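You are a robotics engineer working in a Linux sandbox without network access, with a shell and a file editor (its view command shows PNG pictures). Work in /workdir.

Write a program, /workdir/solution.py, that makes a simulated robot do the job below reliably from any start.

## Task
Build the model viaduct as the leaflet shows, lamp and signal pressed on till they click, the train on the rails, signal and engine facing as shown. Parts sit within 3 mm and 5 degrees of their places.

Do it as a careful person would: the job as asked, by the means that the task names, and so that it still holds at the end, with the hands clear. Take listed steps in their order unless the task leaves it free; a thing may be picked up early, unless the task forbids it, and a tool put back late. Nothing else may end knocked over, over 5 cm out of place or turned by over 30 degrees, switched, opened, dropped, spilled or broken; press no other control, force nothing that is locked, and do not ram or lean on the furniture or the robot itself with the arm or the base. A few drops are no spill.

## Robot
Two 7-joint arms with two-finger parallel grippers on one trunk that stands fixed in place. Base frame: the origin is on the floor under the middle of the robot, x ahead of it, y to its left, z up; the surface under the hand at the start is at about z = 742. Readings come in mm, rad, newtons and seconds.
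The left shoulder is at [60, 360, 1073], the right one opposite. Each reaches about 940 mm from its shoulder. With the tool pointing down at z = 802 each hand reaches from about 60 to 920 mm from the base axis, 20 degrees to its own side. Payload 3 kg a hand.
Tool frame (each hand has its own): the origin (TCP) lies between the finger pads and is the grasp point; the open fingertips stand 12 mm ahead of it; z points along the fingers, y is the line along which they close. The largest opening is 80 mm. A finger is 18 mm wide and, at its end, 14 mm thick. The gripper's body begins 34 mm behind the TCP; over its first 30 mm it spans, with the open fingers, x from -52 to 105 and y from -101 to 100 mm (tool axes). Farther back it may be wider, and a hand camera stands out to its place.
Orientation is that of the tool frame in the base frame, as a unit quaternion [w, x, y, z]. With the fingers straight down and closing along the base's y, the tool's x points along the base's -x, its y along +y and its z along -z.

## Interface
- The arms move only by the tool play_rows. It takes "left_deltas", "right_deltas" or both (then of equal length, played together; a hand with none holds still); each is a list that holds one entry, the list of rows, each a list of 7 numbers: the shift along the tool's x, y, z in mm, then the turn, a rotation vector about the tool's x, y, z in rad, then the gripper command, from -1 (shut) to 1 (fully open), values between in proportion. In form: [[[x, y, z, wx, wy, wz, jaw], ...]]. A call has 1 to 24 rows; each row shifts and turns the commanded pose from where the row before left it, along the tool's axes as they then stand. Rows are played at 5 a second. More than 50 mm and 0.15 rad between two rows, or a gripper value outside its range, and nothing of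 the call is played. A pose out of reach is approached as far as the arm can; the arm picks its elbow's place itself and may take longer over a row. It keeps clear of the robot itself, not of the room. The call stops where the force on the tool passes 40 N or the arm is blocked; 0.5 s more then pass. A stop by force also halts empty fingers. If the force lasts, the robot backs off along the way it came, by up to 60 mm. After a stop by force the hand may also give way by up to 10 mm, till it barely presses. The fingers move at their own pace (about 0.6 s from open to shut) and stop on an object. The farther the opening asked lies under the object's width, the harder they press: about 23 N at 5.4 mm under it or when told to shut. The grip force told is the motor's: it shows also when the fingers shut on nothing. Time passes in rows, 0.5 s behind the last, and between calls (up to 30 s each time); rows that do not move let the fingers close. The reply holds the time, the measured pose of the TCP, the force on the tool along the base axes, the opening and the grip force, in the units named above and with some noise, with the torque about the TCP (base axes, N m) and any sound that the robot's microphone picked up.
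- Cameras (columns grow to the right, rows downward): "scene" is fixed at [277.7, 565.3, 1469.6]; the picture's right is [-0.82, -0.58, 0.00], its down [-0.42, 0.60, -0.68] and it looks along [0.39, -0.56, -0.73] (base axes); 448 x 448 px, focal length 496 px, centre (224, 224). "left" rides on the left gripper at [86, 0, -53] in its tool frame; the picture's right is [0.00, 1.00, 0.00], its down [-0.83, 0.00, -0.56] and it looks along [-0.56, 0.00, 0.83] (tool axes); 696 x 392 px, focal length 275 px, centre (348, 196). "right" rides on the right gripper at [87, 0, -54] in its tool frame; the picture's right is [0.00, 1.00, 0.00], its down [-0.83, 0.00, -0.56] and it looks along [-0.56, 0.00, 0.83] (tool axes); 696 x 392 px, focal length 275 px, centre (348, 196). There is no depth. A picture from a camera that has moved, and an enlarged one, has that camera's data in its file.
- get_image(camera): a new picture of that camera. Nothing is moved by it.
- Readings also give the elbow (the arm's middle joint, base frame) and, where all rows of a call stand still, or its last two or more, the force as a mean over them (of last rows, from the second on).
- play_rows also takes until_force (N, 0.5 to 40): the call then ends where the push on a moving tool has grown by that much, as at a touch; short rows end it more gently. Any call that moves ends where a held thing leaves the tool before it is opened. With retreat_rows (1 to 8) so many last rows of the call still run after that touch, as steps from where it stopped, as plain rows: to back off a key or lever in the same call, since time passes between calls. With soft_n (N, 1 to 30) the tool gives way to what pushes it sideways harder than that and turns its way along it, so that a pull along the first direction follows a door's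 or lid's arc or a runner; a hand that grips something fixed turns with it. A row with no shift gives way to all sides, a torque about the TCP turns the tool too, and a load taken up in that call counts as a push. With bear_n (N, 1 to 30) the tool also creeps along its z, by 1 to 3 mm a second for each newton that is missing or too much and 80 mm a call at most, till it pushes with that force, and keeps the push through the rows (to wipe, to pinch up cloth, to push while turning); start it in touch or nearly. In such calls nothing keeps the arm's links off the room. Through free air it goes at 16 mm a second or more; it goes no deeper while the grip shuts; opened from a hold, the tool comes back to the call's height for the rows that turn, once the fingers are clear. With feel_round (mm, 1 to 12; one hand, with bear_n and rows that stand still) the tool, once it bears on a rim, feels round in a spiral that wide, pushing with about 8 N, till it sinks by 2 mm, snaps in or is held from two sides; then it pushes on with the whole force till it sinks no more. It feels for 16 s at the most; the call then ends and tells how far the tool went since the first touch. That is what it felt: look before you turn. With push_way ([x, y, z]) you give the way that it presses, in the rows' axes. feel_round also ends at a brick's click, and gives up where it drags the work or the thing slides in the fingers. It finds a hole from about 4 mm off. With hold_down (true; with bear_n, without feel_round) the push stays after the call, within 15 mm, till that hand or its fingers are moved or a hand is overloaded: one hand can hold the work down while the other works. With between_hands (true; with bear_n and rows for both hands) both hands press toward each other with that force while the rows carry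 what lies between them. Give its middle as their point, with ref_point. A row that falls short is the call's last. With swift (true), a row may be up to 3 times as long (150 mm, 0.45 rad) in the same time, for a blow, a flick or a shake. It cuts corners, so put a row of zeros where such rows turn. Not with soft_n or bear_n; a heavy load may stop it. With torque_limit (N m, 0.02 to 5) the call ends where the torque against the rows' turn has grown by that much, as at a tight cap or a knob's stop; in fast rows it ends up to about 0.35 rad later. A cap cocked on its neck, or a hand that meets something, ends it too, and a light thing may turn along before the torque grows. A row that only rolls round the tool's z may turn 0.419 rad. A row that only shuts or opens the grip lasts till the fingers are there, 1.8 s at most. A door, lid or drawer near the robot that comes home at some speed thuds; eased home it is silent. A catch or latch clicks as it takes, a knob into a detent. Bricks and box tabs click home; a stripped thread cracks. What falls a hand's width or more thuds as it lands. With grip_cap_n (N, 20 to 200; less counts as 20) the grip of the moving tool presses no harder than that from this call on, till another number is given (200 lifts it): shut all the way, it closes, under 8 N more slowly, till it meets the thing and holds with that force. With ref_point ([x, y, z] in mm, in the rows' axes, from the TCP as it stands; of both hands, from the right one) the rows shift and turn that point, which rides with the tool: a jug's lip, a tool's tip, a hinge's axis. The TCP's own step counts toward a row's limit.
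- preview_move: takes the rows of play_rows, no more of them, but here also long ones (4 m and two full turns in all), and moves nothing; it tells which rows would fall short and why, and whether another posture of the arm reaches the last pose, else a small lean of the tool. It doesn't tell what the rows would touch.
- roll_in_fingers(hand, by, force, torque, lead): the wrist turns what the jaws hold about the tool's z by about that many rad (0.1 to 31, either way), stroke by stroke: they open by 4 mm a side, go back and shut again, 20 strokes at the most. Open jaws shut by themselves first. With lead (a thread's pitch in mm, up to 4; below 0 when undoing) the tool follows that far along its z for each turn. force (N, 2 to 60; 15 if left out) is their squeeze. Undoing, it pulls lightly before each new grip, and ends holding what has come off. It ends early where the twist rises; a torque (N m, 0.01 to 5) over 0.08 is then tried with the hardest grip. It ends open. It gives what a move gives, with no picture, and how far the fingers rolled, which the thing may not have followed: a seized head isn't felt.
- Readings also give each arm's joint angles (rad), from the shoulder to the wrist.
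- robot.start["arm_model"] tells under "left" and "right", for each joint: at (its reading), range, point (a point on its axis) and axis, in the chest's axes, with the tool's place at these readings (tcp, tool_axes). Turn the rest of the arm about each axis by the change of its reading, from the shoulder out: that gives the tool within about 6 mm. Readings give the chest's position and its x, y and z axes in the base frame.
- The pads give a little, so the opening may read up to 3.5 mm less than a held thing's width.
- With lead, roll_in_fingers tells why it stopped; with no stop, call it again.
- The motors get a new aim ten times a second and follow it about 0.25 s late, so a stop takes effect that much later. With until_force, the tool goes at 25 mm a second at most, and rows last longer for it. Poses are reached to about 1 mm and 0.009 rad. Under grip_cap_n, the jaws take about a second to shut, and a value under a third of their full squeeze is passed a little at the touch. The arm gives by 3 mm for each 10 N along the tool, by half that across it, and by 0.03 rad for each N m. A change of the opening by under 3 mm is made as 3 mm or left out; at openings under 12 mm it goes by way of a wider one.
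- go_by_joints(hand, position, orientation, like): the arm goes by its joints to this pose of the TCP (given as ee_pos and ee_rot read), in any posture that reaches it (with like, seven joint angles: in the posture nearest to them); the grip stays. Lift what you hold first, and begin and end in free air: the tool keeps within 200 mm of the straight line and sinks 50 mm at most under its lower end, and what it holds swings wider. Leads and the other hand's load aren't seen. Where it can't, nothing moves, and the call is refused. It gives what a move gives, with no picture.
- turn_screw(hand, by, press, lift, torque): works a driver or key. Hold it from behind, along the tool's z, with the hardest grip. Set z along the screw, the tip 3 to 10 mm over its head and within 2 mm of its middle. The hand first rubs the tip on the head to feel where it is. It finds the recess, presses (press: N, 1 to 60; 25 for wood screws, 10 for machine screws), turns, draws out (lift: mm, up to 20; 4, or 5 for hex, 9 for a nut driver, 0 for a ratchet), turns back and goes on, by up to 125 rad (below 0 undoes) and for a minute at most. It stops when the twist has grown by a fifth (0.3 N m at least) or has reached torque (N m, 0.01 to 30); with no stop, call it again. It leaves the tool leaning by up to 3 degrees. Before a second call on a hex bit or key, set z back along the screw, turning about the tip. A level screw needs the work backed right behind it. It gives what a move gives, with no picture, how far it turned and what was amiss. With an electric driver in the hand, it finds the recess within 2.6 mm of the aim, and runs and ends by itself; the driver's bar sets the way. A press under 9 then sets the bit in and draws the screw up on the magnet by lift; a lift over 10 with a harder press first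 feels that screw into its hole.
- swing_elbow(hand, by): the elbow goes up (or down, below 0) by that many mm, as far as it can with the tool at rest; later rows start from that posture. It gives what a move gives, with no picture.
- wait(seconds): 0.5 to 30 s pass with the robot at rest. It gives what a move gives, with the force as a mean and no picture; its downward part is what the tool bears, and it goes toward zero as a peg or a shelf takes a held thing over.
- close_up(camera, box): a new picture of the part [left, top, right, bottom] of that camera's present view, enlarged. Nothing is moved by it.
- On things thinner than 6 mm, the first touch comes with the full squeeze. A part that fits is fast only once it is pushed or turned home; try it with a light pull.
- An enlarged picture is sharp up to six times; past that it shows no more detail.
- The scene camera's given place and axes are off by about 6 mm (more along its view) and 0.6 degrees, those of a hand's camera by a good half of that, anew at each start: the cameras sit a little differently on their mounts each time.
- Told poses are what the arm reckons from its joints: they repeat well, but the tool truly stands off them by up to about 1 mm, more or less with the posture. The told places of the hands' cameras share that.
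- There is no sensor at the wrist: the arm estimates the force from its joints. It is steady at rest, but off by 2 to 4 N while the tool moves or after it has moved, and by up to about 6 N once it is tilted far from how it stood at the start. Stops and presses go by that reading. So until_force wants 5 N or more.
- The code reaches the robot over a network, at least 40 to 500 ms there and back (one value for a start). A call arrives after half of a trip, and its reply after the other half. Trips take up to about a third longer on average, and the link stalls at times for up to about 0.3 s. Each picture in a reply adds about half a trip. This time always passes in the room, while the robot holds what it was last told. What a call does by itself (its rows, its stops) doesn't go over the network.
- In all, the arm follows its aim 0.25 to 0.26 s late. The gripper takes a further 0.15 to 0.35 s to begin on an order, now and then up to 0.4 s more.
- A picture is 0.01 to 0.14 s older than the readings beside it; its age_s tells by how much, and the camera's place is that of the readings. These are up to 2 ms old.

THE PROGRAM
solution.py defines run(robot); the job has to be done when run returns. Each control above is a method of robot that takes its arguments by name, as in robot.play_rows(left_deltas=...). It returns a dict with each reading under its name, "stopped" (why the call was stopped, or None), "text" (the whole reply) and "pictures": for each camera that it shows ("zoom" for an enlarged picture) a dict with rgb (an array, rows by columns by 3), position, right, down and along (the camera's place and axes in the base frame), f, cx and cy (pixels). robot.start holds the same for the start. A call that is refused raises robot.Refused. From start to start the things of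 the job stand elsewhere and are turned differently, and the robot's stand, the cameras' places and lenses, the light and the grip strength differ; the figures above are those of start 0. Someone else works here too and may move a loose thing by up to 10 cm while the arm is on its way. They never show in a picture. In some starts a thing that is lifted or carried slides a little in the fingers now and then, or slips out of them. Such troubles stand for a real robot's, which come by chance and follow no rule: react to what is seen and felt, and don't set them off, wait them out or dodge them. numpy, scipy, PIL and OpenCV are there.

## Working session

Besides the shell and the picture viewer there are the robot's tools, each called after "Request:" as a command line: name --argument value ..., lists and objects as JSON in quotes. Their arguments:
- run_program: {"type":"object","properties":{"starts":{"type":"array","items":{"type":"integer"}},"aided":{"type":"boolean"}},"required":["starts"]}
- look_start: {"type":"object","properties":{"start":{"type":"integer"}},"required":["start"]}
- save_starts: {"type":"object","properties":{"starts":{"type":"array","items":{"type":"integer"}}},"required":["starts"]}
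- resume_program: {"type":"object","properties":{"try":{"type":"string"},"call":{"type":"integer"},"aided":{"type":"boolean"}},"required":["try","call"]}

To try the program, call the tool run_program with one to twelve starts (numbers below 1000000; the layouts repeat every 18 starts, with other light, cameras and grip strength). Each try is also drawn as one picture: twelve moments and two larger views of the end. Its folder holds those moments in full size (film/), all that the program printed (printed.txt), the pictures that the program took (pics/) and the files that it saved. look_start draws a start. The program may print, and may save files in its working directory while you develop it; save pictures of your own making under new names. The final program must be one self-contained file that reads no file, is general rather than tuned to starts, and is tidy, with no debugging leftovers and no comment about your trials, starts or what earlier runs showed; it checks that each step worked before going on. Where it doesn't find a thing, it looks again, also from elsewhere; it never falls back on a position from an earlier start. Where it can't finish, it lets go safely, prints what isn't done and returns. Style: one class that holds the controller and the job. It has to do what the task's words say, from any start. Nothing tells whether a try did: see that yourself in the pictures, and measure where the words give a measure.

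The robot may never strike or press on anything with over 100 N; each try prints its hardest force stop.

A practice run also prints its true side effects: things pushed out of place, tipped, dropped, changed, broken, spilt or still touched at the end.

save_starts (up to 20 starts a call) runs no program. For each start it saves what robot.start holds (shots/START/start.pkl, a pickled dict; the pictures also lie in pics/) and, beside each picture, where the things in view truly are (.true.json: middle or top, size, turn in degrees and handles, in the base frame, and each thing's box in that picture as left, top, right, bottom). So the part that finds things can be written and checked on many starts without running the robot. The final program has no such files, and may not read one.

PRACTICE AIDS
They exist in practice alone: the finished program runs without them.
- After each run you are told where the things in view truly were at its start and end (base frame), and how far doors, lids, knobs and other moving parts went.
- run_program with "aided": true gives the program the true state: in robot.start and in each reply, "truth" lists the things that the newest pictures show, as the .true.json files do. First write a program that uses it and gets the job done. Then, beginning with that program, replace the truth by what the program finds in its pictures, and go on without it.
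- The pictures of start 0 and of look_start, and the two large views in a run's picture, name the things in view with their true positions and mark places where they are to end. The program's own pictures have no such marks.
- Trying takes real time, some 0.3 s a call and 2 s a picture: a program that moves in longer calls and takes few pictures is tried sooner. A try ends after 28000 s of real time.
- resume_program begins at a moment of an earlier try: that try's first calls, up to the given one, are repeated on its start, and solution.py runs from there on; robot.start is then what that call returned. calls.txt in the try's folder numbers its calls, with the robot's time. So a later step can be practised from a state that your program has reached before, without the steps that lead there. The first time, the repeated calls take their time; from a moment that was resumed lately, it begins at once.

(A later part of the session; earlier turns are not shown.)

```bash
cd /workdir; sed -n 1,400p src/60_job.py
```

```text
# ---------------------------------------------------------------- the controller and the job

HANDS = ('left', 'right')
SIDE = {'left': 1, 'right': -1}
BENCH = (340, -620, 1040, 620)
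SURE = 0.4
REGRASP_COST = 9.0
PLAY = np.repeat([1.5, 0.01], 3)
FELL_SHORT = 'the arm fell short'


def other_hand(hand):
    return HANDS[1 - HANDS.index(hand)]


class ViaductBuilder:
    """Finds the kit's parts and builds them in. A step that goes amiss raises RuntimeError and is tried anew."""

    def __init__(self, robot):
        self.robot = robot
        self.reading = start = robot.start
        self.kit = make_kit()
        chest = pose(start['chest position'], np.array(start['chest axes']).T)
        self.arms = {hand: make_arm(start['arm_model'][hand], chest) for hand in HANDS}
        self.aim = {hand: self.tool(hand) for hand in HANDS}
        self.opening = dict.fromkeys(HANDS, 80.0)
        self.mount = {hand: inverse(self.tool(hand)) @ told_camera(start['pictures'][hand]) for hand in HANDS}
        self.mount_error = {hand: pose() for hand in HANDS}
        self.parked = dict.fromkeys(HANDS, False)
        self.load = {}
        self.phantoms = []
        self.clicked = False
        self.mat = None
        self.fixtures = np.zeros((0, 3))
        self.base = SimpleNamespace(kind=self.kit['base'], frame=None, slot=None)
        self.parts = [SimpleNamespace(kind=self.kit[name], frame=None, slot=None, last_seen=None, early_moves=0, pressed=False) for name, _, _ in STEPS]
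        self.slots = [SimpleNamespace(number=number, kind=self.kit[name], place=pose(at, turn(Z, heading)), part=None)
                      for number, (name, at, heading) in enumerate(STEPS)]

    # ------------------------------------------------------------ what stands where

    def things(self, but=()):
        """The base and the parts that stand somewhere known, as (shape, pose) pairs."""
        return [(thing.kind, thing.frame) for thing in (self.base, *self.parts)
                if thing.frame is not None and not any(thing is other for other in but)]

    def cloud(self, but=()):
        return np.vstack([self.fixtures, *(apply(frame, kind.skin) for kind, frame in self.things(but))])

    def built(self):
        return [slot for slot in self.slots if slot.part]

    def loose(self, kind=None):
        return [part for part in self.parts if not part.slot and part.frame is not None and (kind is None or part.kind is kind)]

    def lost(self):
        return [part for part in self.parts if part.frame is None and all(part is not load.part for load in self.load.values())]

    def lose(self, part):
        """Notes that a part is not where it was thought to be."""
        self.unseat(part)
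        part.last_seen, part.frame = apply(part.frame, part.kind.centre), None

    def enter(self, part, slot):
        slot.part, part.slot, part.frame = part, slot, self.base.frame @ slot.place

    def unseat(self, part):
        if part.slot:
            part.slot.part = part.slot = None

    def move_model(self, frame):
        self.base.frame = frame
        for slot in self.built():
            slot.part.frame = frame @ slot.place

    # ------------------------------------------------------------ moving

    def tool(self, hand):
        w, x, y, z = self.reading[hand + '_ee_rot']
        return pose(self.reading[hand + '_ee_pos'], Rotation.from_quat([x, y, z, w]).as_matrix())

    def gap(self, hand):
        return self.reading[hand + '_finger_gap']

    def play(self, hand, poses, **options):
        """Moves the tool through the poses, a row each; gives the reason if it was stopped on the way."""
        self.parked[hand] = False
        for first in range(0, len(poses), 24):
            way = [self.aim[hand], *poses[first:first + 24]]
            rows = [[*twist_between(pose(), inverse(a) @ b).tolist(), self.opening[hand] / 40 - 1] for a, b in zip(way, way[1:])]
            self.reading = self.robot.play_rows(**{hand + '_deltas': [rows]}, **options)
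            stopped, tool = self.reading['stopped'], self.tool(hand)
            self.clicked |= 'snap' in self.reading['text']
            self.aim[hand] = aim = nearest_on_way(way, tool) if stopped else way[-1]
            note_play(self, hand, rows, options) #D
            miss = twist_between(aim, tool)
            if not options and np.linalg.norm(self.reading[hand + '_force']) < 6:
                self.aim[hand] = twisted(aim, miss - miss.clip(-PLAY, PLAY) * np.repeat([0.6, 1], 3), aim[:3, 3])
            if not stopped and (np.abs(miss) > 5 * PLAY).any():
                stopped = FELL_SHORT
            self.check_load(hand)
            if stopped:
                return stopped
        return None

    def check_load(self, hand):
        load = self.load.get(hand)
        if load and self.gap(hand) < max(1.0, load.width - 12):
            del self.load[hand]
            load.part.frame = self.tool(hand) @ load.offset
            self.lose(load.part)
            raise RuntimeError(f'the {load.part.kind.name} slipped out of the fingers')

    def move(self, hand, *targets):
        """Goes slowly and straight through a few poses near to things; any touch is a mishap."""
        stops = [self.aim[hand], *targets]
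        stopped = self.play(hand, [tool for a, b in zip(stops, stops[1:]) for tool in line(a, b, 8)], until_force=10)
        if stopped:
            raise RuntimeError('the hand met something')

    def rise(self, hand, height):
        self.play(hand, line(self.aim[hand], shifted(self.aim[hand], height * Z), 10))

    def feel_toward(self, hand, target, force, step):
        """Goes straight toward a pose till the push grows by the force; tells how many mm it ended above it."""
        self.play(hand, line(self.aim[hand], target, step), until_force=force)
        return self.tool(hand)[2, 3] - target[2, 3]

    def set_jaws(self, hand, opening):
        """Opens or shuts the fingers; an order that they don't follow is given again with another width."""
        before = self.gap(hand)
        for change in (0, 4, 0, 8, 0):
            self.opening[hand] = opening + (change if opening < 70 else -change)
            self.play(hand, [self.aim[hand]])
            if abs(self.gap(hand) - opening) < max(3.2, abs(before - opening) - 2):
                self.opening[hand] *= opening > 0
                return
        raise RuntimeError('the fingers do not follow')

    def way_to(self, hand, target, room=0.3):
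        carried = [(HAND_BODY, pose()), (fingers(round(max(self.gap(hand), self.opening[hand]))), pose())]
        if hand in self.load:
            carried.append((self.load[hand].part.kind, self.load[hand].offset))
        arm, cloud = self.arms[hand], self.cloud()
        floor = 0 if hand in self.load else 110
        way = find_way(arm, self.aim[hand], target, carried, cloud, room, floor)
        if way is None and solve_arm(arm, [target])[1][0] > 0:
            midway = pose((520, 200 * SIDE[hand], 960), turn(Y, 180))
            legs = [find_way(arm, a, b, carried, cloud, room, floor) for a, b in ((self.aim[hand], midway), (midway, target))]
            way = None if None in legs else legs[0] + legs[1]
        return way

    def go(self, hand, target):
        """Goes to a pose over whatever is in the way, with the other hand out of the way."""
        self.park(other_hand(hand))
        self.travel(hand, target)

    def travel(self, hand, target):
        if self.wound_up(hand) > 0.9:
            self.straighten(hand)
        for last_try in (False, True):
            way = self.way_to(hand, target)
            if way is None and (last_try or self.wound_up(hand) < 0.2):
                raise RuntimeError('there is no clear way for the hand')
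            stopped = self.play(hand, way) if way else FELL_SHORT
            if not stopped:
                return
            if last_try or stopped != FELL_SHORT:
                raise RuntimeError(stopped)
            self.straighten(hand)

    def wound_up(self, hand):
        """How far (rad) the shoulder is turned from the elbow-up posture that all planning reckons with."""
        angles, room, _ = solve_arm(self.arms[hand], [self.aim[hand]])
        return abs(angles[0, 0] - self.reading[hand + '_joint angles'][0]) if room[0] > 0.02 else np.pi

    def straighten(self, hand, target=None):
        """Takes the arm, high over the bench, by its joints into the elbow-up posture."""
        targets = [pose((x, y * SIDE[hand], 1040), turn(Y, 180)) for x, y in ((540, 250), (480, 80), (600, 380), (440, 300))]
        self.rise(hand, max(0, 1030 - self.aim[hand][2, 3]))
        for goal in targets if target is None else [target, *targets]:
            x, y, z, w = Rotation.from_matrix(goal[:3, :3]).as_quat().tolist()
            like = solve_arm(self.arms[hand], [goal])[0][0].tolist()
            with suppress(self.robot.Refused):
                self.reading = self.robot.go_by_joints(hand=hand, position=goal[:3, 3].tolist(), orientation=[w, x, y, z], like=like)
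                note('straighten', hand, self.reading['stopped']) #D
                self.aim[hand] = self.tool(hand)
                return self.check_load(hand)
        raise RuntimeError('the arm cannot be straightened')

    def park(self, hand):
        if not self.parked[hand]:
            target = pose((380, 480 * SIDE[hand], 1060), turn(Y, 180))
            self.travel(hand, target)
            if self.wound_up(hand) > 0.45:
                self.straighten(hand, target)
            self.parked[hand] = True

    # ------------------------------------------------------------ looking

    def look(self, hand, points=None, zoom=1.0):
        """A picture from a hand's camera: its middle enlarged by the zoom, or enlarged to just show the points."""
        full = self.robot.start['pictures'][hand]
        size = np.array(full['rgb'].shape[1::-1], float)
        middle = size / 2
        if points is not None:
            camera = self.tool(hand) @ self.mount[hand] @ self.mount_error[hand]
            pixels = project(SimpleNamespace(camera=camera, f=full['f'], centre=middle), points)[0].clip(0, size)
            zoom = np.clip(min(size / (np.ptp(pixels, axis=0) + 50)), 1, 3.5)
            middle = ((pixels.min(0) + pixels.max(0)) / 2).clip(size / 2 / zoom, size - size / 2 / zoom)
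        if zoom > 1.1:
            frame = np.r_[middle - size / 2 / zoom, middle + size / 2 / zoom].clip(0, np.r_[size, size])
            picture = self.robot.close_up(camera=hand, box=frame.tolist())['pictures']['zoom']
        else:
            picture = self.robot.get_image(camera=hand)['pictures'][hand]
        camera = told_camera(picture)
        held = self.load.get(hand)
        gap = held.width if held else self.gap(hand)
        view = make_view(picture, camera @ self.mount_error[hand], camera @ inverse(self.mount[hand]), gap)
        note_view(self, hand, view, picture, gap) #D
        return view

    def views_from(self, hand, spots, zoom):
        """Pictures from those of the spots (point, heading, slant, distance) that the hand can get to, or nearly."""
        self.park(other_hand(hand))
        views = []
        for point, heading, slant, distance in spots:
            targets = (looking_at(point, heading + swing, slant, distance, self.mount[hand]) for swing in (0, 30, -30, 60, -60))
            target = next((target for target in targets if self.way_to(hand, target, 15)), None)
            if target is not None:
                self.travel(hand, target)
                views.append(self.look(hand, zoom=zoom))
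        return views

    def find_bench(self):
        """Finds the mat and, roughly, the base."""
        for hand, x, y in (('left', 680, 0), ('right', 720, 0), ('left', 620, 120), ('right', 620, -120)):
            views = self.views_from(hand, [((x, y, TABLE_Z), 0, 18, 440)], 1)
            layer = cache(partial(plan_layer, views, BENCH))
            found = search(views, layer, BENCH, self.base.kind, self.base.kind.rests[:1], [], count=2)
            sureness, _, frame = max(found, key=lambda item: item[0], default=(0, None, None))
            note('bench', sureness, frame) #D
            if sureness > 0.2:
                self.base.frame = frame
                self.mat = find_mat(layer, BENCH)
                self.fixtures = find_leaflets(layer, BENCH, self.mat)
                return
        raise RuntimeError('the base is nowhere to be seen')

    def sweep(self, hand, swing=0):
        """Pictures from above of the hand's half of the mat, in a near and a far row."""
        near, right, far, left = self.mat
        ys = (right + left) / 2 + SIDE[hand] * np.array([0.04, 0.25, 0.46]) * (left - right)
        spots = [((near + 55, y, TABLE_Z), swing, 14, 400) for y in ys]
        spots += [((far - 70, y, TABLE_Z), swing + 180, 5, 420) for y in ys[::-1]]
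        return self.views_from(hand, spots, 1.7)

    def calibrate_camera(self, hand):
        """Learns from looks at the base how the hand's camera sits on its mount; gives the slanted and the upright ones."""
        for swing in (0, 20, -20):
            spots = [(self.base.frame[:3, 3], SIDE[hand] * heading + swing, slant, distance)
                     for heading, slant, distance in ((0, 34, 330), (-70, 34, 300), (-20, 15, 280), (50, 45, 290))]
            slanted, above = self.views_from(hand, spots, 1.6), self.sweep(hand, swing)
            error, frame, misfit = calibrate(slanted + above, self.base.kind, self.base.frame, (14, 7, 3))
            note('calibrate', hand, len(slanted), len(above), error[:3, 3], misfit, frame) #D
            if misfit < 1.6:
                self.mount_error[hand] = error
                for view in slanted + above:
                    view.camera = view.camera @ error
                self.base.frame = right_way_round(slanted, self.base.kind, frame)
                return slanted, above
            self.find_bench()
        raise RuntimeError('the base cannot be measured')

    def survey(self):
        self.find_bench()
        slanted, above = (left + right for left, right in zip(*map(self.calibrate_camera, HANDS)))
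        layer = cache(partial(plan_layer, above, BENCH))
        self.mat = find_mat(layer, BENCH)
        leaflets = find_leaflets(layer, BENCH, self.mat)
        self.fixtures = leaflets
        self.find_lost(above + slanted, layer, BENCH, usual=True)
        self.find_lost(above + slanted, layer, BENCH)
        self.fixtures = np.vstack([leaflets, find_strangers(above, self.things(), self.mat)])
        note_world(self) #D

    def find_lost(self, views, layer, area, usual=False, level=TABLE_Z):
        """Searches the pictures for the parts whose place is unknown, lying in their usual way or in any."""
        for large in (True, False):
            lost = [part for part in self.lost() if (part.kind.name in ('deck', 'arch', 'track')) == large]
            found = []
            for name in {part.kind.name for part in lost}:
                kind = self.kit[name]
                rests = [rest for rest in kind.rests if not usual or (rest[2, 2] > 0.9) != (name in POSTS)]
                found += search(views, layer, area, kind, rests, self.things(), level, 2 + sum(part.kind is kind for part in lost))
            found = [(sureness - 0.07 * self.times_fooled(kind, frame), kind, frame) for sureness, kind, frame in found]
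            for sureness, kind, frame in sorted(found, key=lambda item: -item[0]):
                part = next((part for part in lost if part.kind is kind and part.frame is None), None)
                if part and sureness > SURE - 0.02 and not overlaps(kind, frame, self.things()):
                    part.frame = settle_lengthwise(best_views(views, frame[:3, 3], 4), kind, frame, self.things())[0]
                    note('found', kind.name, sureness, part.frame) #D

    def times_fooled(self, kind, frame):
        """How often a part of this kind was expected at this place and wasn't there."""
        return sum(other is kind and np.linalg.norm(apply(frame, kind.centre) - spot) < 12 for other, spot in self.phantoms)

    def review(self, views):
        """Checks the model and all parts against the pictures, as far as they show them."""
        near = best_views(views, self.base.frame[:3, 3], 4)
        if colour_match(near, self.base.kind, self.base.frame, self.things([self.base]))[1] > 0.25:
            self.measure_model(near, self.slots[0])
        for part in self.parts:
            if part.frame is None or part.slot and self.bears_others(part.slot):
                continue
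            near, others = best_views(views, apply(part.frame, part.kind.centre)), self.things([part])
            if colour_match(near, part.kind, part.frame, others)[1] > 0.55:
                frame, sureness = settle(near, part.kind, part.frame, others)
                note('review', part.kind.name, bool(part.slot), sureness, frame, farthest_apart(part.kind, frame, part.frame)) #D
                if sureness < SURE - 0.08:
                    self.lose(part)
                elif not part.slot or not sits_at(part.kind, frame, part.frame):
                    self.unseat(part)
                    part.frame = frame

    def bears_others(self, slot):
        """Whether other built parts keep the slot's part from being lifted out."""
        above = [apply(other.place, other.kind.skin) for other in self.built() if other.place[2, 3] > slot.place[2, 3]]
        return any(gap_between(slot.kind, shifted(slot.place, 3 * Z), cloud, 0) < -1 for cloud in above)

    def look_around(self, spot, swing):
        """Reviews the surroundings of a spot and searches them for lost parts."""
        point = np.r_[spot[:2], TABLE_Z]
        spots = [(point, heading + swing, slant, 360) for heading, slant in ((0, 22), (90, 12), (180, 10))]
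        views = self.views_from('left' if point[1] > 0 else 'right', spots, 1.5)
        area = (*(point[:2] - 190), *(point[:2] + 190))
        self.search_in(views, area)

    def search_in(self, views, area):
        self.review(views)
        layer = cache(partial(plan_layer, views, area))
        self.find_lost(views, layer, area, usual=True)
        self.find_lost(views, layer, area)
        for height in [self.base.kind.high[2]] + [slot.place[2, 3] + slot.kind.high[2] for slot in self.built() if slot.number in (5, 9)]:
            self.find_lost(views, layer, area, level=TABLE_Z + height)

    def look_for_lost(self, swing):
        """Looks for each lost part where it was last seen, and if need be all over the bench."""
        for part in self.lost():
            if part.frame is None and part.last_seen is not None:
                self.look_around(part.last_seen, swing)
        if self.lost():
            self.search_in(self.sweep('left', swing) + self.sweep('right', swing), BENCH)
        if self.lost():
            raise RuntimeError(f'the {self.lost()[0].kind.name} is nowhere to be seen')

    def measure_loose(self, hand, part):
        """Takes a close look at a part that lies about; tells by how many mm it was elsewhere than thought."""
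        kind, others = part.kind, self.things([part])
        view = self.look(hand, apply(part.frame, kind.corners))
        frame, sureness = settle_lengthwise([view], kind, part.frame, others, loose=3)
        note_fit('loose', view, kind, frame, sureness, part.frame) #D
        if sureness < SURE:
            self.lose(part)
            self.phantoms.append((kind, part.last_seen))
            raise RuntimeError(f'the {kind.name} is not where it was')
        moved = farthest_apart(kind, frame, part.frame)
        part.frame = frame
        return moved

    def measure_load(self, hand, view):
        """Updates how the held part sits in the fingers, unless the picture hardly shows it."""
        load = self.load[hand]
        kind, thought = load.part.kind, view.tool @ load.offset
        if colour_match([view], kind, thought, self.things())[1] < 0.1:
            return

        def worth(fit):
            frame, sureness = fit
            climb = (frame @ inverse(load.offset))[2, 3] - view.tool[2, 3]
            return sureness - min(0.28, 0.03 * farthest_apart(kind, frame, thought)) - 0.12 * max(0, climb - 1)

        fits = [fit_in_hand(view, kind, thought, self.things(), reach) for reach in (0, 2.5, 7)]
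        if max(map(worth, fits)) < SURE - 0.05:
            guesses = (view.tool @ pose(slide * Z, turn(Y, swing)) @ load.offset for slide in (0, 9) for swing in range(-75, 76, 15))
            fits += [fit_in_hand(view, kind, guess, self.things(), 7) for guess in guesses]
        frame, sureness = max(fits, key=worth)
        note_fit('load', view, kind, frame, sureness, thought) #D
        if sureness < 0.4 * SURE:
            raise RuntimeError(f'the {kind.name} has shifted in the fingers')
        load.offset = inverse(view.tool) @ frame

    def measure_model(self, views, slot, but=()):
        """Updates the model's pose; gives the slot's pose as told by the parts next to it."""
        members = [(self.base.kind, pose())] + [(other.kind, other.place) for other in self.built() if other is not slot]
        others = self.things([self.base, *(other.part for other in self.built()), *but])
        whole = assembly(members)
        frame = slide_to_edges(views, whole, self.base.frame, others, level_moves(whole, 4), 4)
        frame, support, _ = snap_to_edges(views, whole, frame, others, stiffness_of((3, 3, 1.5), (0.3, 0.3, 2)), spreads=(1.2, 0.6))
        if support < 0.45:
            note_fit('model', views[-1], whole, frame, support, self.base.frame) #D
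```

```bash
cd /workdir; sed -n 400,760p src/60_job.py
```

```text
            note_fit('model', views[-1], whole, frame, support, self.base.frame) #D
            raise RuntimeError('the model is not where it was')
        self.move_model(frame)
        near = [place[2, 3] + form.high[2] > slot.place[2, 3] - 25 for form, place in members]
        others += [(form, frame @ place) for (form, place), close in zip(members, near) if not close]
        supports = assembly([member for member, close in zip(members, near) if close])
        site, support, _ = snap_to_edges(views, supports, frame, others, stiffness_of((0.7, 0.7, 0.5), (0.3, 0.3, 0.5)), spreads=(0.6, 0.3, 0.2))
        note_fit('site', views[-1], supports, site, support, frame) #D
        return site @ slot.place

    # ------------------------------------------------------------ planning

    def cloud_at_turn(self, slot, part):
        """What will stand about the part when the slot's turn has come."""
        earlier = [other for other in self.slots[:slot.number] if not other.part]
        used = [other for other in self.parts if not other.slot and other.kind is not slot.kind
                and any(other.kind is step.kind for step in earlier)]
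        return np.vstack([self.cloud([part, *used]), *(apply(self.base.frame @ step.place, step.kind.skin) for step in earlier)])

    def free_spots(self, kind, cloud):
        """Level spots, on the mat or before it, with much room about them, the best first."""
        near, right, far, left = self.mat
        spots = [np.array([x, y, TABLE_Z - 2 * (x < near)]) for x in np.arange(near - 115, far - 40, 25) for y in range(-330, 331, 30)
                 if (abs(x - near) > kind.radius or kind.radius > 70) and right + 40 < y < left - 70 - kind.radius and 375 < x < 720]
        cloud = cloud[::5]

        def worth(spot):
            room = (np.linalg.norm(cloud[:, :2] - spot[:2], axis=1) - 0.9 * (cloud[:, 2] - TABLE_Z).clip(0, 80)).min()
            return min(room, 50 + kind.radius) - 0.12 * np.linalg.norm(spot[:2] - (520, 0))

        chosen = []
        for spot in sorted(spots, key=worth, reverse=True):
            if all(np.linalg.norm(spot - other) > 90 for other in chosen):
                chosen.append(spot)
        return chosen[:3]

    def plan(self, part, slot, spot=None, early=False):
        """The best next move of a part toward a slot, by way of the spot if need be; an early move ends at the spot."""
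        kind, arms = part.kind, list(self.arms.values())
        now, later = self.cloud([part]), self.cloud_at_turn(slot, part)
        grasps, take = self.ways_to_take(part, now)
        own = np.array([grasp.cost for grasp in grasps])
        if not np.isfinite(take.min()):
            return None
        twins = kind.symmetry if kind.name != 'lamp' else [pose()]
        ends = [self.base.frame @ slot.place @ twin for twin in twins]
        unfit = [0 if grasp.from_top or kind.name not in POSTS else np.inf for grasp in grasps]
        leave = np.array([1.5 * grasp_costs(arms, kind, end, grasps, later, True) + unfit for end in ends])
        if spot is not None:
            cloud = np.vstack([now, later]) if early else now
            stages = stages_at(spot, kind, part.frame, cloud)
            between = np.array([grasp_costs(arms, kind, stage, grasps, cloud) for stage in stages]).reshape(-1, *take.shape)
            direct = leave
            for _ in range(3):
                onward = (between + own + np.minimum(leave.min(0), 4 * REGRASP_COST)).min((1, 2), keepdims=True)
                leave = np.concatenate([direct, between + onward + REGRASP_COST])
            ends += stages
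        leave[:early * len(twins)] = np.inf
        total = leave + take
        end, hand, grasp = np.unravel_index(total.argmin(), total.shape)
        if not np.isfinite(total.min()):
            return None
        return SimpleNamespace(cost=total.min(), part=part, slot=slot, early=early, hand=HANDS[hand], grasp=grasps[grasp],
                               end=ends[end], twin=twins[end] if end < len(twins) else None)

    def best_plan(self, parts, slot, early=False):
        """The cheapest next move of any of the parts toward the slot; None if none of them can be taken."""
        plans = [] if early else list(filter(None, (self.plan(part, slot) for part in parts)))
        for part in parts:
            if not plans or min(plan.cost for plan in plans) > REGRASP_COST + 5:
                for spot in self.free_spots(part.kind, np.vstack([self.cloud([part]), self.cloud_at_turn(slot, part)])):
                    plans += filter(None, [self.plan(part, slot, spot, early)])
                    if plans and plans[-1].cost < REGRASP_COST * (3.5 if slot.kind.name in POSTS else 2.2):
                        break
        return min(plans, key=lambda plan: plan.cost, default=None)

    def ways_to_take(self, part, cloud, makeshift=True):
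        """Grasps of a part and their costs for each hand; with the best makeshift ones where no usual one is easy."""
        def costs_of(grasps):
            return grasp_costs(list(self.arms.values()), part.kind, part.frame, grasps, cloud) + [grasp.cost for grasp in grasps]

        grasps = grasps_of(part.kind, part.frame)
        costs = costs_of(grasps)
        if makeshift and costs.min() > 7:
            pinches = pinches_of(part.kind, part.frame)
            more = costs_of(pinches)
            best = [i for i in np.argsort(more.min(0))[:16] if np.isfinite(more[:, i].min())]
            return grasps + [pinches[i] for i in best], np.hstack([costs, more[:, best]])
        return grasps, costs

    def cheapest_take(self, part, cloud):
        return self.ways_to_take(part, cloud, makeshift=False)[1].min()

    def last_slot_for(self, part):
        return [slot for slot in self.slots if slot.kind is part.kind and not slot.part][-1]

    def next_move(self, slot):
        """First any part that the growing model would shut in, else the slot's own part, else one that lies in its way."""
        for part in self.loose():
            own = self.last_slot_for(part)
            if own.kind is not slot.kind and part.early_moves < 3 and np.linalg.norm(part.frame[:2, 3] - self.base.frame[:2, 3]) < 330:
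                later = self.cheapest_take(part, self.cloud_at_turn(own, part))
                if later > 6 and self.cheapest_take(part, self.cloud([part])) < later - 2:
                    plan = self.best_plan([part], own, early=True)
                    if plan:
                        return plan
        parts, goal = self.loose(slot.kind), self.base.frame @ slot.place
        for part in self.loose():
            if gap_between(slot.kind, goal, apply(part.frame, part.kind.skin), 3) < 3:
                plan = self.best_plan([part], slot if part.kind is slot.kind else self.last_slot_for(part), part.kind is not slot.kind)
                if plan:
                    return plan
                raise RuntimeError(f'the {part.kind.name} is in the way')
        plan = self.best_plan(parts, slot)
        neighbours = sorted((np.linalg.norm(other.frame[:2, 3] - part.frame[:2, 3]) - other.kind.radius, i)
                            for part in parts for i, other in enumerate(self.loose()) if other is not part)
        for distance, i in neighbours:
            if plan is None and distance < 130 and self.loose()[i].early_moves < 3:
                plan = self.best_plan([self.loose()[i]], self.last_slot_for(self.loose()[i]), early=True)
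        if plan is None:
            raise RuntimeError(f'there is no way to take the {slot.kind.name} to its place')
        return plan

    # ------------------------------------------------------------ handling

    def take(self, plan):
        """Goes over the part, looks again, and grips it; gives the plan as it then stands."""
        part = plan.part
        for _ in range(4):
            note_plan(plan) #D
            hand, grasp = plan.hand, plan.grasp
            if abs(self.opening[hand] - grasp.opening) > 1:
                self.set_jaws(hand, grasp.opening)
            self.go(hand, shifted(part.frame @ grasp.frame, 50 * way_off(part.frame @ grasp.frame)))
            if self.measure_loose(hand, part) < 5:
                break
            plan = self.best_plan([part], plan.slot, plan.early)
            if plan is None:
                raise RuntimeError(f'the {part.kind.name} cannot be taken where it now lies')
        else:
            raise RuntimeError(f'the {part.kind.name} does not keep still')
        target = part.frame @ grasp.frame
        self.move(hand, shifted(target, 35 * way_off(target)))
        if self.feel_toward(hand, target, 7, 5) > 2:
            raise RuntimeError(f'the fingers met something on their way to the {part.kind.name}')
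        self.set_jaws(hand, 0)
        if abs(self.gap(hand) + 1 - grasp.width) > 3.5:
            raise RuntimeError(f'the fingers missed the {part.kind.name}')
        part.frame = None
        off_centre = twist_between(pose(), inverse(self.tool(hand)) @ target) * (1, 0, 1, 0, 1, 0)
        self.load[hand] = SimpleNamespace(part=part, width=grasp.width, opening=grasp.opening,
                                          offset=twisted(inverse(grasp.frame), off_centre, np.zeros(3)))
        return plan

    def look_at_load(self, hand, around=()):
        """Measures the held part; gives the picture, in which that part now counts as blocking the view."""
        load = self.load[hand]
        view = self.look(hand, np.vstack([apply(self.tool(hand) @ load.offset, load.part.kind.corners), *around]))
        self.measure_load(hand, view)
        view.blockers.append((load.part.kind, view.tool @ load.offset))
        return view

    def release(self, hand):
        self.set_jaws(hand, self.load[hand].opening)
        load = self.load.pop(hand)
        load.part.frame = self.tool(hand) @ load.offset
        self.play(hand, line(self.aim[hand], shifted(self.aim[hand], 45 * way_off(self.aim[hand])), 10))

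    def set_down(self, hand, frame):
        """Leaves the held part on the table."""
        load = self.load[hand]
        self.go(hand, shifted(frame @ inverse(load.offset), 25 * Z))
        self.look_at_load(hand)
        target = frame @ inverse(load.offset)
        self.move(hand, shifted(target, 9 * Z))
        self.feel_toward(hand, shifted(target, -7 * Z), 5, 1.5)
        wide = min(80, load.opening + 24)
        if hand_gaps(target, wide, self.cloud())[0] > 4 and height_over_table(fingers(wide), target) > 2:
            load.opening = wide
        self.release(hand)
        load.part.frame = shifted(load.part.frame, (frame[2, 3] - load.part.frame[2, 3]) * Z)

    def line_up(self, hand, slot, twin, views, height):
        """Brings the held part to a height just over its slot; gives the tool's pose that seats it."""
        load = self.load[hand]
        goal = self.base.frame @ slot.place @ twin
        for _ in range(4):
            target = shifted(goal @ inverse(load.offset), height * Z)
            if angle_between(target, self.aim[hand]) > 6:
                self.rise(hand, 20)
                self.go(hand, shifted(target, 12 * Z))
            self.move(hand, shifted(target, max(0, self.aim[hand][2, 3] - target[2, 3] - 8) * Z), target)
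            view = self.look_at_load(hand, [apply(goal, slot.kind.corners) + spread for spread in 25 * np.r_[[X, Y, -X, -Y, -Z]]])
            held = view.tool @ load.offset
            goal = self.measure_model([*views, view], slot) @ twin
            if slot.kind.name == 'lamp':
                goal = upright_like(goal, held)
            miss = apply(shifted(goal, height * Z), slot.kind.corners) - apply(held, slot.kind.corners)
            note('miss', np.abs(miss).max(0)) #D
            if np.linalg.norm(miss * (1, 1, 0.5), axis=1).max() < 2.5:
                return goal @ inverse(held) @ self.aim[hand]
        raise RuntimeError(f'the {slot.kind.name} will not line up')

    def seat(self, hand, slot, twin, views, height):
        """Lowers the held part into its slot from a height at which it is clear of the model; tells whether it went in."""
        target = self.line_up(hand, slot, twin, views, height)
        self.move(hand, shifted(target, (height - 1.5) * Z))
        if slot.kind.name in POSTS:
            return self.press_on(hand, target)
        return self.feel_toward(hand, shifted(target, -2.5 * Z), 7, 1.5) < 2.5 + 2

    def build_in(self, hand, slot, twin):
        """Carries the held part to its slot, seats it and lets go."""
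        load, cloud = self.load[hand], self.cloud()
        goal = self.base.frame @ slot.place @ twin
        height = next((rise for rise in range(11, 60, 2) if gap_between(slot.kind, shifted(goal, rise * Z), cloud, 4) >= 4), 60)
        over = shifted(goal @ inverse(load.offset), (height + 18) * Z)
        beside = [shifted(over, side * 55 * over[:3, 1]) for side in (1, -1)]
        beside.sort(key=lambda tool: np.linalg.norm(tool[:2, 3] - (60, 360 * SIDE[hand])))
        self.go(hand, next((tool for tool in beside if self.way_to(hand, tool, 10)), over))
        views = [self.look_at_load(hand, [apply(goal, 1.5 * slot.kind.corners) - 40 * Z])]
        self.go(hand, shifted(self.measure_model(views, slot) @ twin @ inverse(load.offset), (height + 12) * Z))
        for _ in range(3):
            if self.seat(hand, slot, twin, views, height):
                load.part.pressed = slot.kind.name in POSTS
                self.release(hand)
                return self.check_built_in(hand, slot, load.part)
            self.rise(hand, height)
        raise RuntimeError(f'the {slot.kind.name} does not go in')

    def press_on(self, hand, target):
        """Presses a post that has found its stud harder and harder; tells whether it clicked home."""
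        self.clicked = False
        if self.feel_toward(hand, shifted(target, -3 * Z), 6, 1.2) > 3 + 5.5:
            return False
        for depth in (7, 12, 16, 18):
            if not self.clicked and np.linalg.norm(self.reading[hand + '_force']) < 33:
                note('press', depth, self.tool(hand)[2, 3] - target[2, 3]) #D
                self.feel_toward(hand, shifted(target, -depth * Z), 25, 1.2)
        self.play(hand, line(self.aim[hand], shifted(target, (self.tool(hand)[2, 3] - target[2, 3] - 0.5) * Z), 4))
        note('pressed', self.clicked, self.tool(hand)[2, 3] - target[2, 3]) #D
        return self.clicked

    def check_built_in(self, hand, slot, part):
        kind = slot.kind
        view = self.look(hand, apply(part.frame, 1.6 * kind.corners - 0.6 * kind.centre))
        view.blockers.append((kind, part.frame))
        goal = self.measure_model([view], slot, [part])
        view.blockers.pop()
        frame, sureness = settle([view], kind, part.frame, self.things([part]), 2.5, loose=3)
        note_fit('built', view, kind, frame, sureness, min((goal @ twin for twin in kind.symmetry), key=partial(angle_between, frame))) #D
        part.frame = frame
        if sureness < SURE - 0.08:
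            self.lose(part)
        if part.frame is None or not sits_at(kind, frame, goal):
            raise RuntimeError(f'the {kind.name} does not sit right')
        self.enter(part, slot)

    # ------------------------------------------------------------ the job

    def advance(self, slot):
        """Moves a part into the slot, or a stage nearer to it."""
        goal = self.base.frame @ slot.place
        for part in self.loose(slot.kind):
            if sits_at(part.kind, part.frame, goal) and part.pressed == (part.kind.name in POSTS):
                return self.enter(part, slot)
            if part.pressed and np.linalg.norm(part.frame[:3, 3] - goal[:3, 3]) < 6:
                raise RuntimeError(f'the {part.kind.name} has clicked on askew')
        plan = self.take(self.next_move(slot))
        plan.part.early_moves += plan.early
        self.rise(plan.hand, 25)
        if plan.twin is None:
            self.set_down(plan.hand, plan.end)
        else:
            self.build_in(plan.hand, slot, plan.twin)

    def inspect(self):
        """Looks the finished model over from both ends."""
        for end in (-70, 70):
            point = apply(self.base.frame, (end, 0, 100))
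            hand = 'left' if point[1] > self.base.frame[1, 3] else 'right'
            self.review(self.views_from(hand, [(point, heading, 25, 230) for heading in (-35, 35)], 1.3))

    def put_away(self, hand):
        """Gets rid of the held part on a free spot, however it sits in the fingers."""
        load = self.load[hand]
        kind, cloud = load.part.kind, self.cloud()
        grasp = SimpleNamespace(frame=inverse(load.offset), opening=load.opening)
        stages = [stage for spot in self.free_spots(kind, cloud) for stage in stages_at(spot, kind, self.tool(hand) @ load.offset, cloud)]
        costs = [grasp_costs([self.arms[hand]], kind, stage, [grasp], cloud)[0, 0] for stage in stages]
        target = stages[np.argmin(costs)] @ grasp.frame
        self.go(hand, shifted(target, 45 * Z))
        spare = min(height_over_table(form, target) for form in (HAND_BODY, fingers(load.opening)))
        self.feel_toward(hand, shifted(target, -min(spare, 20) * Z), 6, 3)
        self.release(hand)
        self.lose(load.part)

    def withdraw(self):
        """Frees the hands from whatever they touch or hold."""
        for hand in HANDS:
            if hand not in self.load and self.opening[hand] == 0:
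                self.set_jaws(hand, min(80, self.gap(hand) + 9))
            if self.aim[hand][2, 3] < TABLE_Z + 200:
                self.rise(hand, 45)
            if hand in self.load:
                self.put_away(hand)

    def recover(self, spot, swing):
        """Clears up after a mishap at a spot, and looks how things stand now."""
        self.withdraw()
        if all(part.last_seen is None for part in self.lost()):
            self.look_around(spot, swing)

    def build(self):
        """Works on the first empty slot till there is none; after a mishap it clears up and looks again first."""
        mishaps, spot = Counter(), None
        for _ in range(90):
            number = next((slot.number for slot in self.slots if not slot.part), len(self.slots))
            swing = 25 * mishaps[number] - 25
            try:
                note_state(self) if spot is None else 0 #D
                if spot is not None:
                    self.recover(spot, swing)
                    spot = None
                elif number == len(self.slots):
                    self.inspect()
                    if len(self.built()) == len(self.slots):
                        return
                elif any(part.kind is self.slots[number].kind or part.last_seen is not None for part in self.lost()):
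                    self.look_for_lost(swing)
                else:
                    self.advance(self.slots[number])
            except (RuntimeError, self.robot.Refused) as mishap:
                note('MISHAP', mishap) #D
                mishaps[number] += 1
                spot = min((self.tool(hand)[:3, 3] for hand in HANDS), key=lambda position: position[2])
                if mishaps[number] > 7:
                    raise
        raise RuntimeError('the work gets no further')

    def run(self):
        try:
            self.survey()
            self.build()
        except (RuntimeError, self.robot.Refused) as mishap:
            missing = ', '.join(slot.kind.name for slot in self.slots if not slot.part)
            print(f'Gave up: {mishap}. Not built in: {missing or "nothing, but the last check is not done"}.')
        for step in (self.withdraw, self.withdraw, *(partial(self.park, hand) for hand in HANDS)):
            try:
                step()
            except (RuntimeError, self.robot.Refused) as mishap:
                print(f'Could not clear the hands away: {mishap}.')


def run(robot):
    ViaductBuilder(robot).run()
```

```bash
cd /workdir; cat dev.py debug.py build.py ed.py t_miss.py t_plan.py lg.sh sm.sh; ls; ls runs* | head -80
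```

```text
import pickle,sys,json,time,glob,os
for f in sorted(glob.glob('/workdir/src/*.py')): exec(compile(open(f).read(),f,'exec'))
from PIL import Image
from sheet import sheet
np.set_printoptions(legacy='1.25',suppress=True,precision=2,linewidth=170)
def mkview(p,fix=np.eye(4)):
    R=np.array([p['right'],p['down'],p['along']]).T; U,_,V=np.linalg.svd(R)
    return SimpleNamespace(camera=pose(p['position'],U@V)@fix,f=p['f'],centre=np.array([p['cx'],p['cy']])-.5,rgb=p['rgb'],
        image=np.log(p['rgb'].astype(np.float32)+25),blockers=[])
def overlay(v,form,T,others=(),img=None,col=(0,255,255)):
    img=v.rgb.copy() if img is None else img
    t=trace_edges(v,form,T,list(others),1,0.3)
    if t is None: return img
    P=apply(T,form.edges.points[t.index]);H=form.edges.half[t.index]@T[:3,:3].T*0.6
    for a,b in zip(project(v,P-H)[0],project(v,P+H)[0]):
        cv2.line(img,tuple(np.rint(a*16).astype(int)),tuple(np.rint(b*16).astype(int)),col,1,cv2.LINE_AA,4)
    return img
NAMES={'scenic river base':'base','tall brick abutment':'abutment','brick pier':'pier','long brick parapet':'parapet','brick arch':'arch','viaduct deck':'deck','railway track':'track','model steam engine':'engine','model coal wagon':'wagon','model lineside hut':'hut','model lamp post':'lamp','model railway signal':'signal'}
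def things_of(tr): return tr['things'] if isinstance(tr,dict) else tr
MOUNT=pose((86,0,-53),np.array([[0,1,0],[-.8273,0,-.5617],[-.5617,0,.8273]]).T)
def realview(p,M=np.eye(4),gap=80):
    cam=told_camera(p); v=make_view(p,cam@M,cam@inverse(MOUNT),gap); v.rgb=p['rgb']; return v
def note(*a,**k): pass
note_state=note_play=note_view=note_fit=note_world=note_plan=note
def load_rec(run):
    R=pickle.load(open(glob.glob(f'/workdir/runs/{run}/rec.pkl')[0],'rb')); return R
def rec_view(R,n):
    r=[r for r in R if r['what']=='view' and r['n']==n][0]; rgb=cv2.imdecode(r['jpg'],1)
    v=make_view(dict(rgb=rgb,f=r['f'],cx=r['cx'],cy=r['cy']),r['camera'],r['tool'],r['gap']); v.rgb=rgb; v.truth=r['truth']; return v
def yawof(T): return np.degrees(np.arctan2(T[1,0],T[0,0]))
def restored(run, call=99999):
    R=load_rec(run); r=[r for r in R if r['what']=='state' and r['call']<=call][-1]; st=pickle.loads(r['blob']); start=st.pop('start')
    for p in start['pictures'].values(): p['rgb']=np.zeros(p['rgb'],np.uint8)
    B=ViaductBuilder(SimpleNamespace(start=start)); B.base.frame=st.pop('base')
    for p,(frame,slot,seen,early,*more) in zip(B.parts,st.pop('parts')):
        p.frame,p.last_seen,p.early_moves=frame,seen,early; p.pressed=bool(more and more[0])
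        if slot is not None: p.slot=B.slots[slot]; p.slot.part=p
    vars(B).update(st); B.call=r['call']; return B
def fs(x): return f'<{x[0,3]:.1f},{x[1,3]:.1f},{x[2,3]:.1f} yaw{yawof(x):.1f} tilt{np.degrees(np.arccos(np.clip(x[2,2],-1,1))):.1f}>'
def why(B,part,n=5,maxlean=70):
    kind=part.kind; gs=grasps_of(kind,part.frame); out=[]
    clouds={'fix':B.fixtures,'own':apply(part.frame,kind.skin)}
    for i,(k,T) in enumerate(B.things([part])):
        if np.linalg.norm(T[:3,3]-part.frame[:3,3])<300: clouds[k.name+str(i)]=apply(T,k.skin)
    for g in gs:
        t=part.frame@g.frame; lean=np.degrees(np.arccos(-t[2,2]))
        if lean>maxlean or abs(t[2,1])>.2: continue
        room=[solve_arm(a,[t])[1][0] for a in B.arms.values()]
        res={n:hand_gaps(t,g.opening,c) for n,c in clouds.items()}
        out.append((min(min(r[0],r[1]-2.7) for r in res.values()),f"w{g.width} lean{lean:.0f} yaw{yawof(t):.0f} room{np.array(room)} low{height_over_table(fingers(g.opening),t):.1f} "+str({n:np.array(r) for n,r in res.items() if r[0]<.5 or r[1]<3})))
    print(kind.name,fs(part.frame),len(gs),B.mat)
    for o in sorted(out,key=lambda o:-o[0])[:n]: print('   ',o[1])
def topview(B,name='v/top.png',extra=()):
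    s=1.3; img=np.full((int(760*s),int(1000*s),3),235,np.uint8)
    px=lambda P:np.rint(np.c_[(500-P[:,1])*s,(1050-P[:,0])*s]).astype(np.int32)
    n,r,f,l=B.mat; cv2.fillConvexPoly(img,px(np.array([[n,r],[f,r],[f,l],[n,l]])),(170,170,170))
    for p in px(B.fixtures[::3]): cv2.circle(img,tuple(p),1,(0,0,255),-1)
    for k,T in [*B.things(),*extra]:
        for so in k.solids: cv2.polylines(img,[cv2.convexHull(px(apply(T,so.points)))],True,(0,0,0),1)
        cv2.putText(img,getattr(k,'name','')[:4],tuple(px(T[None,:3,3])[0]+8),0,.4,(200,0,0),1)
    Image.fromarray(img).save(name)
RUNOF={**{s:f'015_start{s}' for s in (2,3,4,5)},**{s:f'017_start{s}' for s in (0,1,7,8,10,13)},**{s:f'018_start{s}' for s in (6,9,11,12,14,15,16,17)}}
def surveyed(s):
    R=load_rec(RUNOF[s]); return restored(RUNOF[s],[r for r in R if r['what']=='state'][0]['call'])
# ---- dev only
import pickle, time, traceback, resource
_SELF = [None]
_LOG = open('log.txt', 'w', buffering=1); _REC = []; _T0 = time.time(); _N = [0, 0]
np.set_printoptions(legacy='1.25', suppress=True, precision=1, linewidth=200)
def _f(x):
    if isinstance(x, np.ndarray) and x.shape == (4, 4):
        return f'<{x[0,3]:.1f},{x[1,3]:.1f},{x[2,3]:.1f} yaw{np.degrees(np.arctan2(x[1,0],x[0,0])):.1f} tilt{np.degrees(np.arccos(np.clip(x[2,2],-1,1))):.1f}>'
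    if isinstance(x, (float, np.floating)): return f'{x:.2f}'
    return str(x)
def note(*a): print(f'[{time.time()-_T0:.0f}s c{_N[1]}]', *map(_f, a), file=_LOG)
def note_play(self, hand, rows, options):
    r = self.reading; t = self.tool(hand); extra = [l for l in r['text'].split('\n') if l.strip() and 'joints allow' not in l and not l.startswith(('left_', 'right_', 'time', 'chest', 'truth')) and 'stops so far' not in l]
    note(' play', hand[0], len(rows), options or '', f"t={r['time']:.0f}", t[:3, 3], 'err', t[:3, 3] - self.aim[hand][:3, 3], angle_between(t, self.aim[hand]), 'F', r[hand + '_force'], 'gap', self.gap(hand), (r['stopped'] or '')[:70], ' | '.join(l for l in extra if l not in (r['stopped'] or ''))[:300])
def note_view(self, hand, view, picture, gap):
    view.number = _N[0]; _N[0] += 1; _SELF[0] = self
    _REC.append(dict(what='view', n=view.number, call=_N[1], hand=hand, jpg=cv2.imencode('.png', picture['rgb'])[1], f=view.f, cx=picture['cx'], cy=picture['cy'], camera=view.camera, raw=np.allclose(self.mount_error[hand], np.eye(4)), tool=view.tool, gap=gap, truth=_TRUTH[0]))
def note_fit(what, view, form, frame, sure, prior):
    name = getattr(form, 'name', 'asm'); d = apply(frame, form.centre) - apply(prior, form.centre)
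    note(what, f'v{view.number}', name, float(sure), frame, 'd', d, np.degrees(rotation_between(prior, frame)))
    _REC.append(dict(what=what, n=view.number, name=name, members=[(m.name, p) for m, p in form.members], frame=frame, prior=prior, sure=sure, blockers=[(b.name, p) for b, p in view.blockers[1:]]))
def note_world(self):
    note('world', self.mat, [p.kind.name for p in self.parts if p.frame is None])
    _REC.append(dict(what='world', mat=self.mat, fixtures=self.fixtures, base=self.base.frame, parts=[(p.kind.name, p.frame) for p in self.parts]))
def note_plan(p):
    t = p.part.frame @ p.grasp.frame; e = p.end @ p.grasp.frame
    lean = lambda t: round(float(np.degrees(np.arccos(np.clip(-t[2, 2], -1, 1)))))
    note('PLAN', p.part.kind.name, p.hand, 'cost', p.cost, 'w', p.grasp.width, 'lean', lean(t), lean(e), 'from', p.part.frame, 'to', 'slot' if p.twin is not None else p.end)
def note_state(self):
    start = {k: v for k, v in self.robot.start.items() if k not in ('pictures', 'truth')}
    start['pictures'] = {c: {**p, 'rgb': p['rgb'].shape} for c, p in self.robot.start['pictures'].items()}
    st = {k: getattr(self, k) for k in ('aim', 'opening', 'mount', 'mount_error', 'parked', 'mat', 'fixtures')}
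    st.update(start=start, base=self.base.frame, parts=[(p.frame, p.slot and p.slot.number, p.last_seen, p.early_moves, p.pressed) for p in self.parts], reading={k: v for k, v in self.reading.items() if k not in ('pictures', 'truth')})
    _REC.append(dict(what='state', call=_N[1], blob=pickle.dumps(st))); note('state', resource.getrusage(resource.RUSAGE_SELF).ru_maxrss // 1024)
def _restore(robot):
    import base64, zlib
    st = pickle.loads(zlib.decompress(base64.b64decode(_STATE[1]))); _N[1] = _STATE[0]
    robot.start = st.pop('start')
    for p in robot.start['pictures'].values(): p['rgb'] = np.zeros(p['rgb'], np.uint8)
    self = ViaductBuilder(robot); self.base.frame = st.pop('base')
    for p, (frame, slot, seen, early, *more) in zip(self.parts, st.pop('parts')):
        p.frame, p.last_seen, p.early_moves = frame, seen, early; p.pressed = bool(more and more[0])
        if slot is not None: p.slot = self.slots[slot]; p.slot.part = p
    vars(self).update(st); self.survey = lambda: None
    self.run()
_STATE = None
_TRUTH = [None]
class _Robot:
    def __init__(s, r): s._r = r; s.start = r.start; s.Refused = r.Refused
    def __getattr__(s, name):
        def call(**k):
            _N[1] += 1; out = getattr(s._r, name)(**k); _TRUTH[0] = out.get('truth'); return out
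        return call
_run = run
def run(robot):
    try: (_restore if _STATE else _run)(_Robot(robot))
    except Exception:
        note(traceback.format_exc()); print('CRASH', traceback.format_exc()[-300:])
    finally:
        for r in _REC:
            if r.get('raw'): r['camera'] = r['camera'] @ _SELF[0].mount_error[r['hand']]
        note('rss', resource.getrusage(resource.RUSAGE_SELF).ru_maxrss // 1024, 'cpu', time.process_time())
        pickle.dump(_REC, open('rec.pkl', 'wb'))
import glob,sys,re
parts=[open(f).read().rstrip('\n') for f in sorted(glob.glob('/workdir/src/*.py'))]
s='\n\n\n'.join(parts)+'\n'
if 'final' in sys.argv: s=''.join(l for l in s.splitlines(True) if not l.rstrip().endswith('#D'))
else: s+='\n\n'+open('/workdir/debug.py').read()
if 'resume' in sys.argv:
    import pickle,zlib,base64
    R=pickle.load(open(glob.glob(f'/workdir/runs/{sys.argv[2]}/rec.pkl')[0],'rb')); r=[r for r in R if r['what']=='state' and r['call']<=int(sys.argv[3])][-1]
    s=s.replace('_STATE = None',f"_STATE = ({r['call']}, {base64.b64encode(zlib.compress(r['blob']))!r})"); print('resume at call',r['call'])
if 'survey' in sys.argv: s+='\nViaductBuilder.build = lambda self: note_state(self)\n'
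compile(s,'solution.py','exec'); open('/workdir/solution.py','w').write(s); print(len(s.splitlines()),'lines')
import re
def sub(f,a,b,n=1):
    s=open(f).read(); assert s.count(a)>=1,(f,a); s=s.replace(a,b) if n==0 else s.replace(a,b,n); open(f,'w').write(s)
def redef(f,name,new):
    """replace a top-level function or a method by name"""
    s=open(f).read(); m=re.search(r'^( *)def '+name+r'\(',s,re.M); assert m,name; ind=m.group(1)
    e=re.compile(r'\n\n+(?= {0,%d}[^ \n])'%len(ind)).search(s,m.end()); end=e.start() if e else len(s)
    open(f,'w').write(s[:m.start()]+new.strip('\n')+(s[end:] if e else '\n'))
H,S,K,T,F,A,G,J=('src/'+n+'.py' for n in ('00_head','10_solids','20_kit','30_fit','35_find','40_arm','50_grasp','60_job'))
from dev import *
def survey_views(s):
    R=load_rec(RUNOF[s]); c=[r for r in R if r['what']=='state'][0]['call']; vs=[rec_view(R,r['n']) for r in R if r['what']=='view' and r['call']<=c][1:]
    return [v for v in vs if -v.camera[2,2]>.965 and v.camera[2,3]>1100],vs
if __name__=='__main__':
  for s in map(int,sys.argv[1:]):
    B=surveyed(s); above,vs=survey_views(s); layer=cache(partial(plan_layer,above,BENCH))
    for p in B.lost():
        k=p.kind; f=search(vs,layer,BENCH,k,[r for r in k.rests if (r[2,2]>.9)!=(k.name in POSTS)],B.things(),count=3)
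        print(s,k.name,len(above),len(vs))
        for su,_,T in sorted(f,key=lambda t:-t[0])[:3]:
            near=best_views(vs,apply(T,k.centre)); print('    ',round(su,2),fs(T),np.array(colour_match(near,k,T,B.things())),np.array([settle([v],k,T,B.things())[1] for v in near]))
from dev import *
def note_plan(p):
    t = p.part.frame @ p.grasp.frame; e = p.end @ p.grasp.frame
    lean = lambda t: round(float(np.degrees(np.arccos(np.clip(-t[2, 2], -1, 1)))))
    OUT.append(f"{p.part.kind.name[:4]}:{p.hand[0]}{p.cost:.0f}/w{p.grasp.width:.0f}/{lean(t)},{lean(e)}{'' if p.twin is not None else '*'+str(p.end[:2,3].round().astype(int))}")
import dev; dev.note_plan=note_plan
for s in map(int,sys.argv[1:]):
    t0=time.time(); OUT=[]
    B=ViaductBuilder(SimpleNamespace(start=pickle.load(open(f'shots/{s}/start.pkl','rb'))))
    mat,_,known=pickle.load(open(f'v/known{s}.pkl','rb')); B.mat=mat
    P=pickle.load(open(f'runs/007_start{s}/pics.pkl','rb')); cal=pickle.load(open('cal.pkl','rb'))[0]
    views=[realview(P[f's_{h}{i}'],cal[s,h]) for h in('left','right') for i in range(6)]
    B.base.frame=known[0][1]; tr=things_of(P['start']['truth'])
    for n in ('abutment','pier'):
        known=[k for k in known if k[0]!=n]+[(n,pose(np.array(t['centre'])-turn(Z,t['yaw'])@B.kit[n].centre,turn(Z,t['yaw']))) for t in tr if NAMES[t['name']]==n]
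    for n,T in known[1:]: next(p for p in B.parts if p.kind.name==n and p.frame is None).frame=T
    st=find_strangers(views,B.things(),mat); B.fixtures=np.vstack([find_leaflets(cache(partial(plan_layer,views,BENCH)),BENCH,mat),st])
    for slot in B.slots:
        for _ in range(9):
            try: p=B.next_move(slot); note_plan(p); p.part.early_moves+=p.early
            except RuntimeError as e: OUT.append('FAIL '+slot.kind.name); p=SimpleNamespace(part=B.loose(slot.kind)[0],end=B.base.frame@slot.place,twin=1)
            p.part.frame=p.end
            if p.twin is not None: p.part.slot=slot; slot.part=p.part; break
    print(s,round(time.time()-t0),' '.join(OUT),flush=True)
#!/bin/bash
# lg.sh run [from-call] [to-call]
awk -v a=${2:-0} -v b=${3:-99999} '{ if (match($0,/ c[0-9]+\]/)) c=substr($0,RSTART+2,RLENGTH-3)+0; if (c>=a && c<=b) print }' /workdir/runs/$1/log.txt | grep -v '^    ' | sed -E "s/\{'until_force': ([0-9.]+)\}/UF\1/; s/stopped in row ([0-9]+) \((left|right) hand\)/STOP\1/; s/: the force on the tool changed.*as[a-z ]*//; s/^\[[0-9]+s /[/; s/ +/ /g" | cut -c1-${W:-200}
#!/bin/bash
# summary of a run: plans, mishaps, finds after the survey
W=${W:-140} /workdir/lg.sh $1 ${2:-48} ${3:-99999} | grep -E 'PLAN|MISHAP|found|heard|Error' | sed -E 's/ err \[.*heard/ heard/; s/\.[0-9]+//g; s/ cost / /; s/ from / /'
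build.py
cal.pkl
d1.py
d10.py
d11.py
d12.py
d2.py
d3.py
d4.py
d5.py
d6.py
d7.py
d8.py
d9.py
debug.py
dev.py
dims.py
ed.py
lg.sh
lib0.py
mkset.py
mkset2.py
o1.txt
o2.txt
pics
runs
sheet.py
shots
showfit.py
sm.sh
solution.py
src
src_013
src_015
start0
t_col.py
t_col2.py
t_det.py
t_dims.py
t_far.py
t_ik.py
t_leaf.py
t_load.py
t_miss.py
t_plan.py
t_score.py
t_score2.py
t_score3.py
t_why.py
tab.py
v
zoomfit.py
002_start1
003_start0
004_start0
005_start0
006_start0
007_start0
007_start1
007_start11
007_start15
007_start16
007_start2
007_start4
007_start9
008_start1
009_start0
010_start0
011_start0
012_start0
012_start2
012_start3
013_start0
013_start2
013_start3
013_start4
014_start2
015_start0
015_start2
015_start3
015_start4
015_start5
015_start6
016_start4
017_start0
017_start1
017_start10
017_start13
017_start7
017_start8
018_start11
018_start12
018_start14
018_start15
018_start16
018_start17
018_start6
018_start9
```

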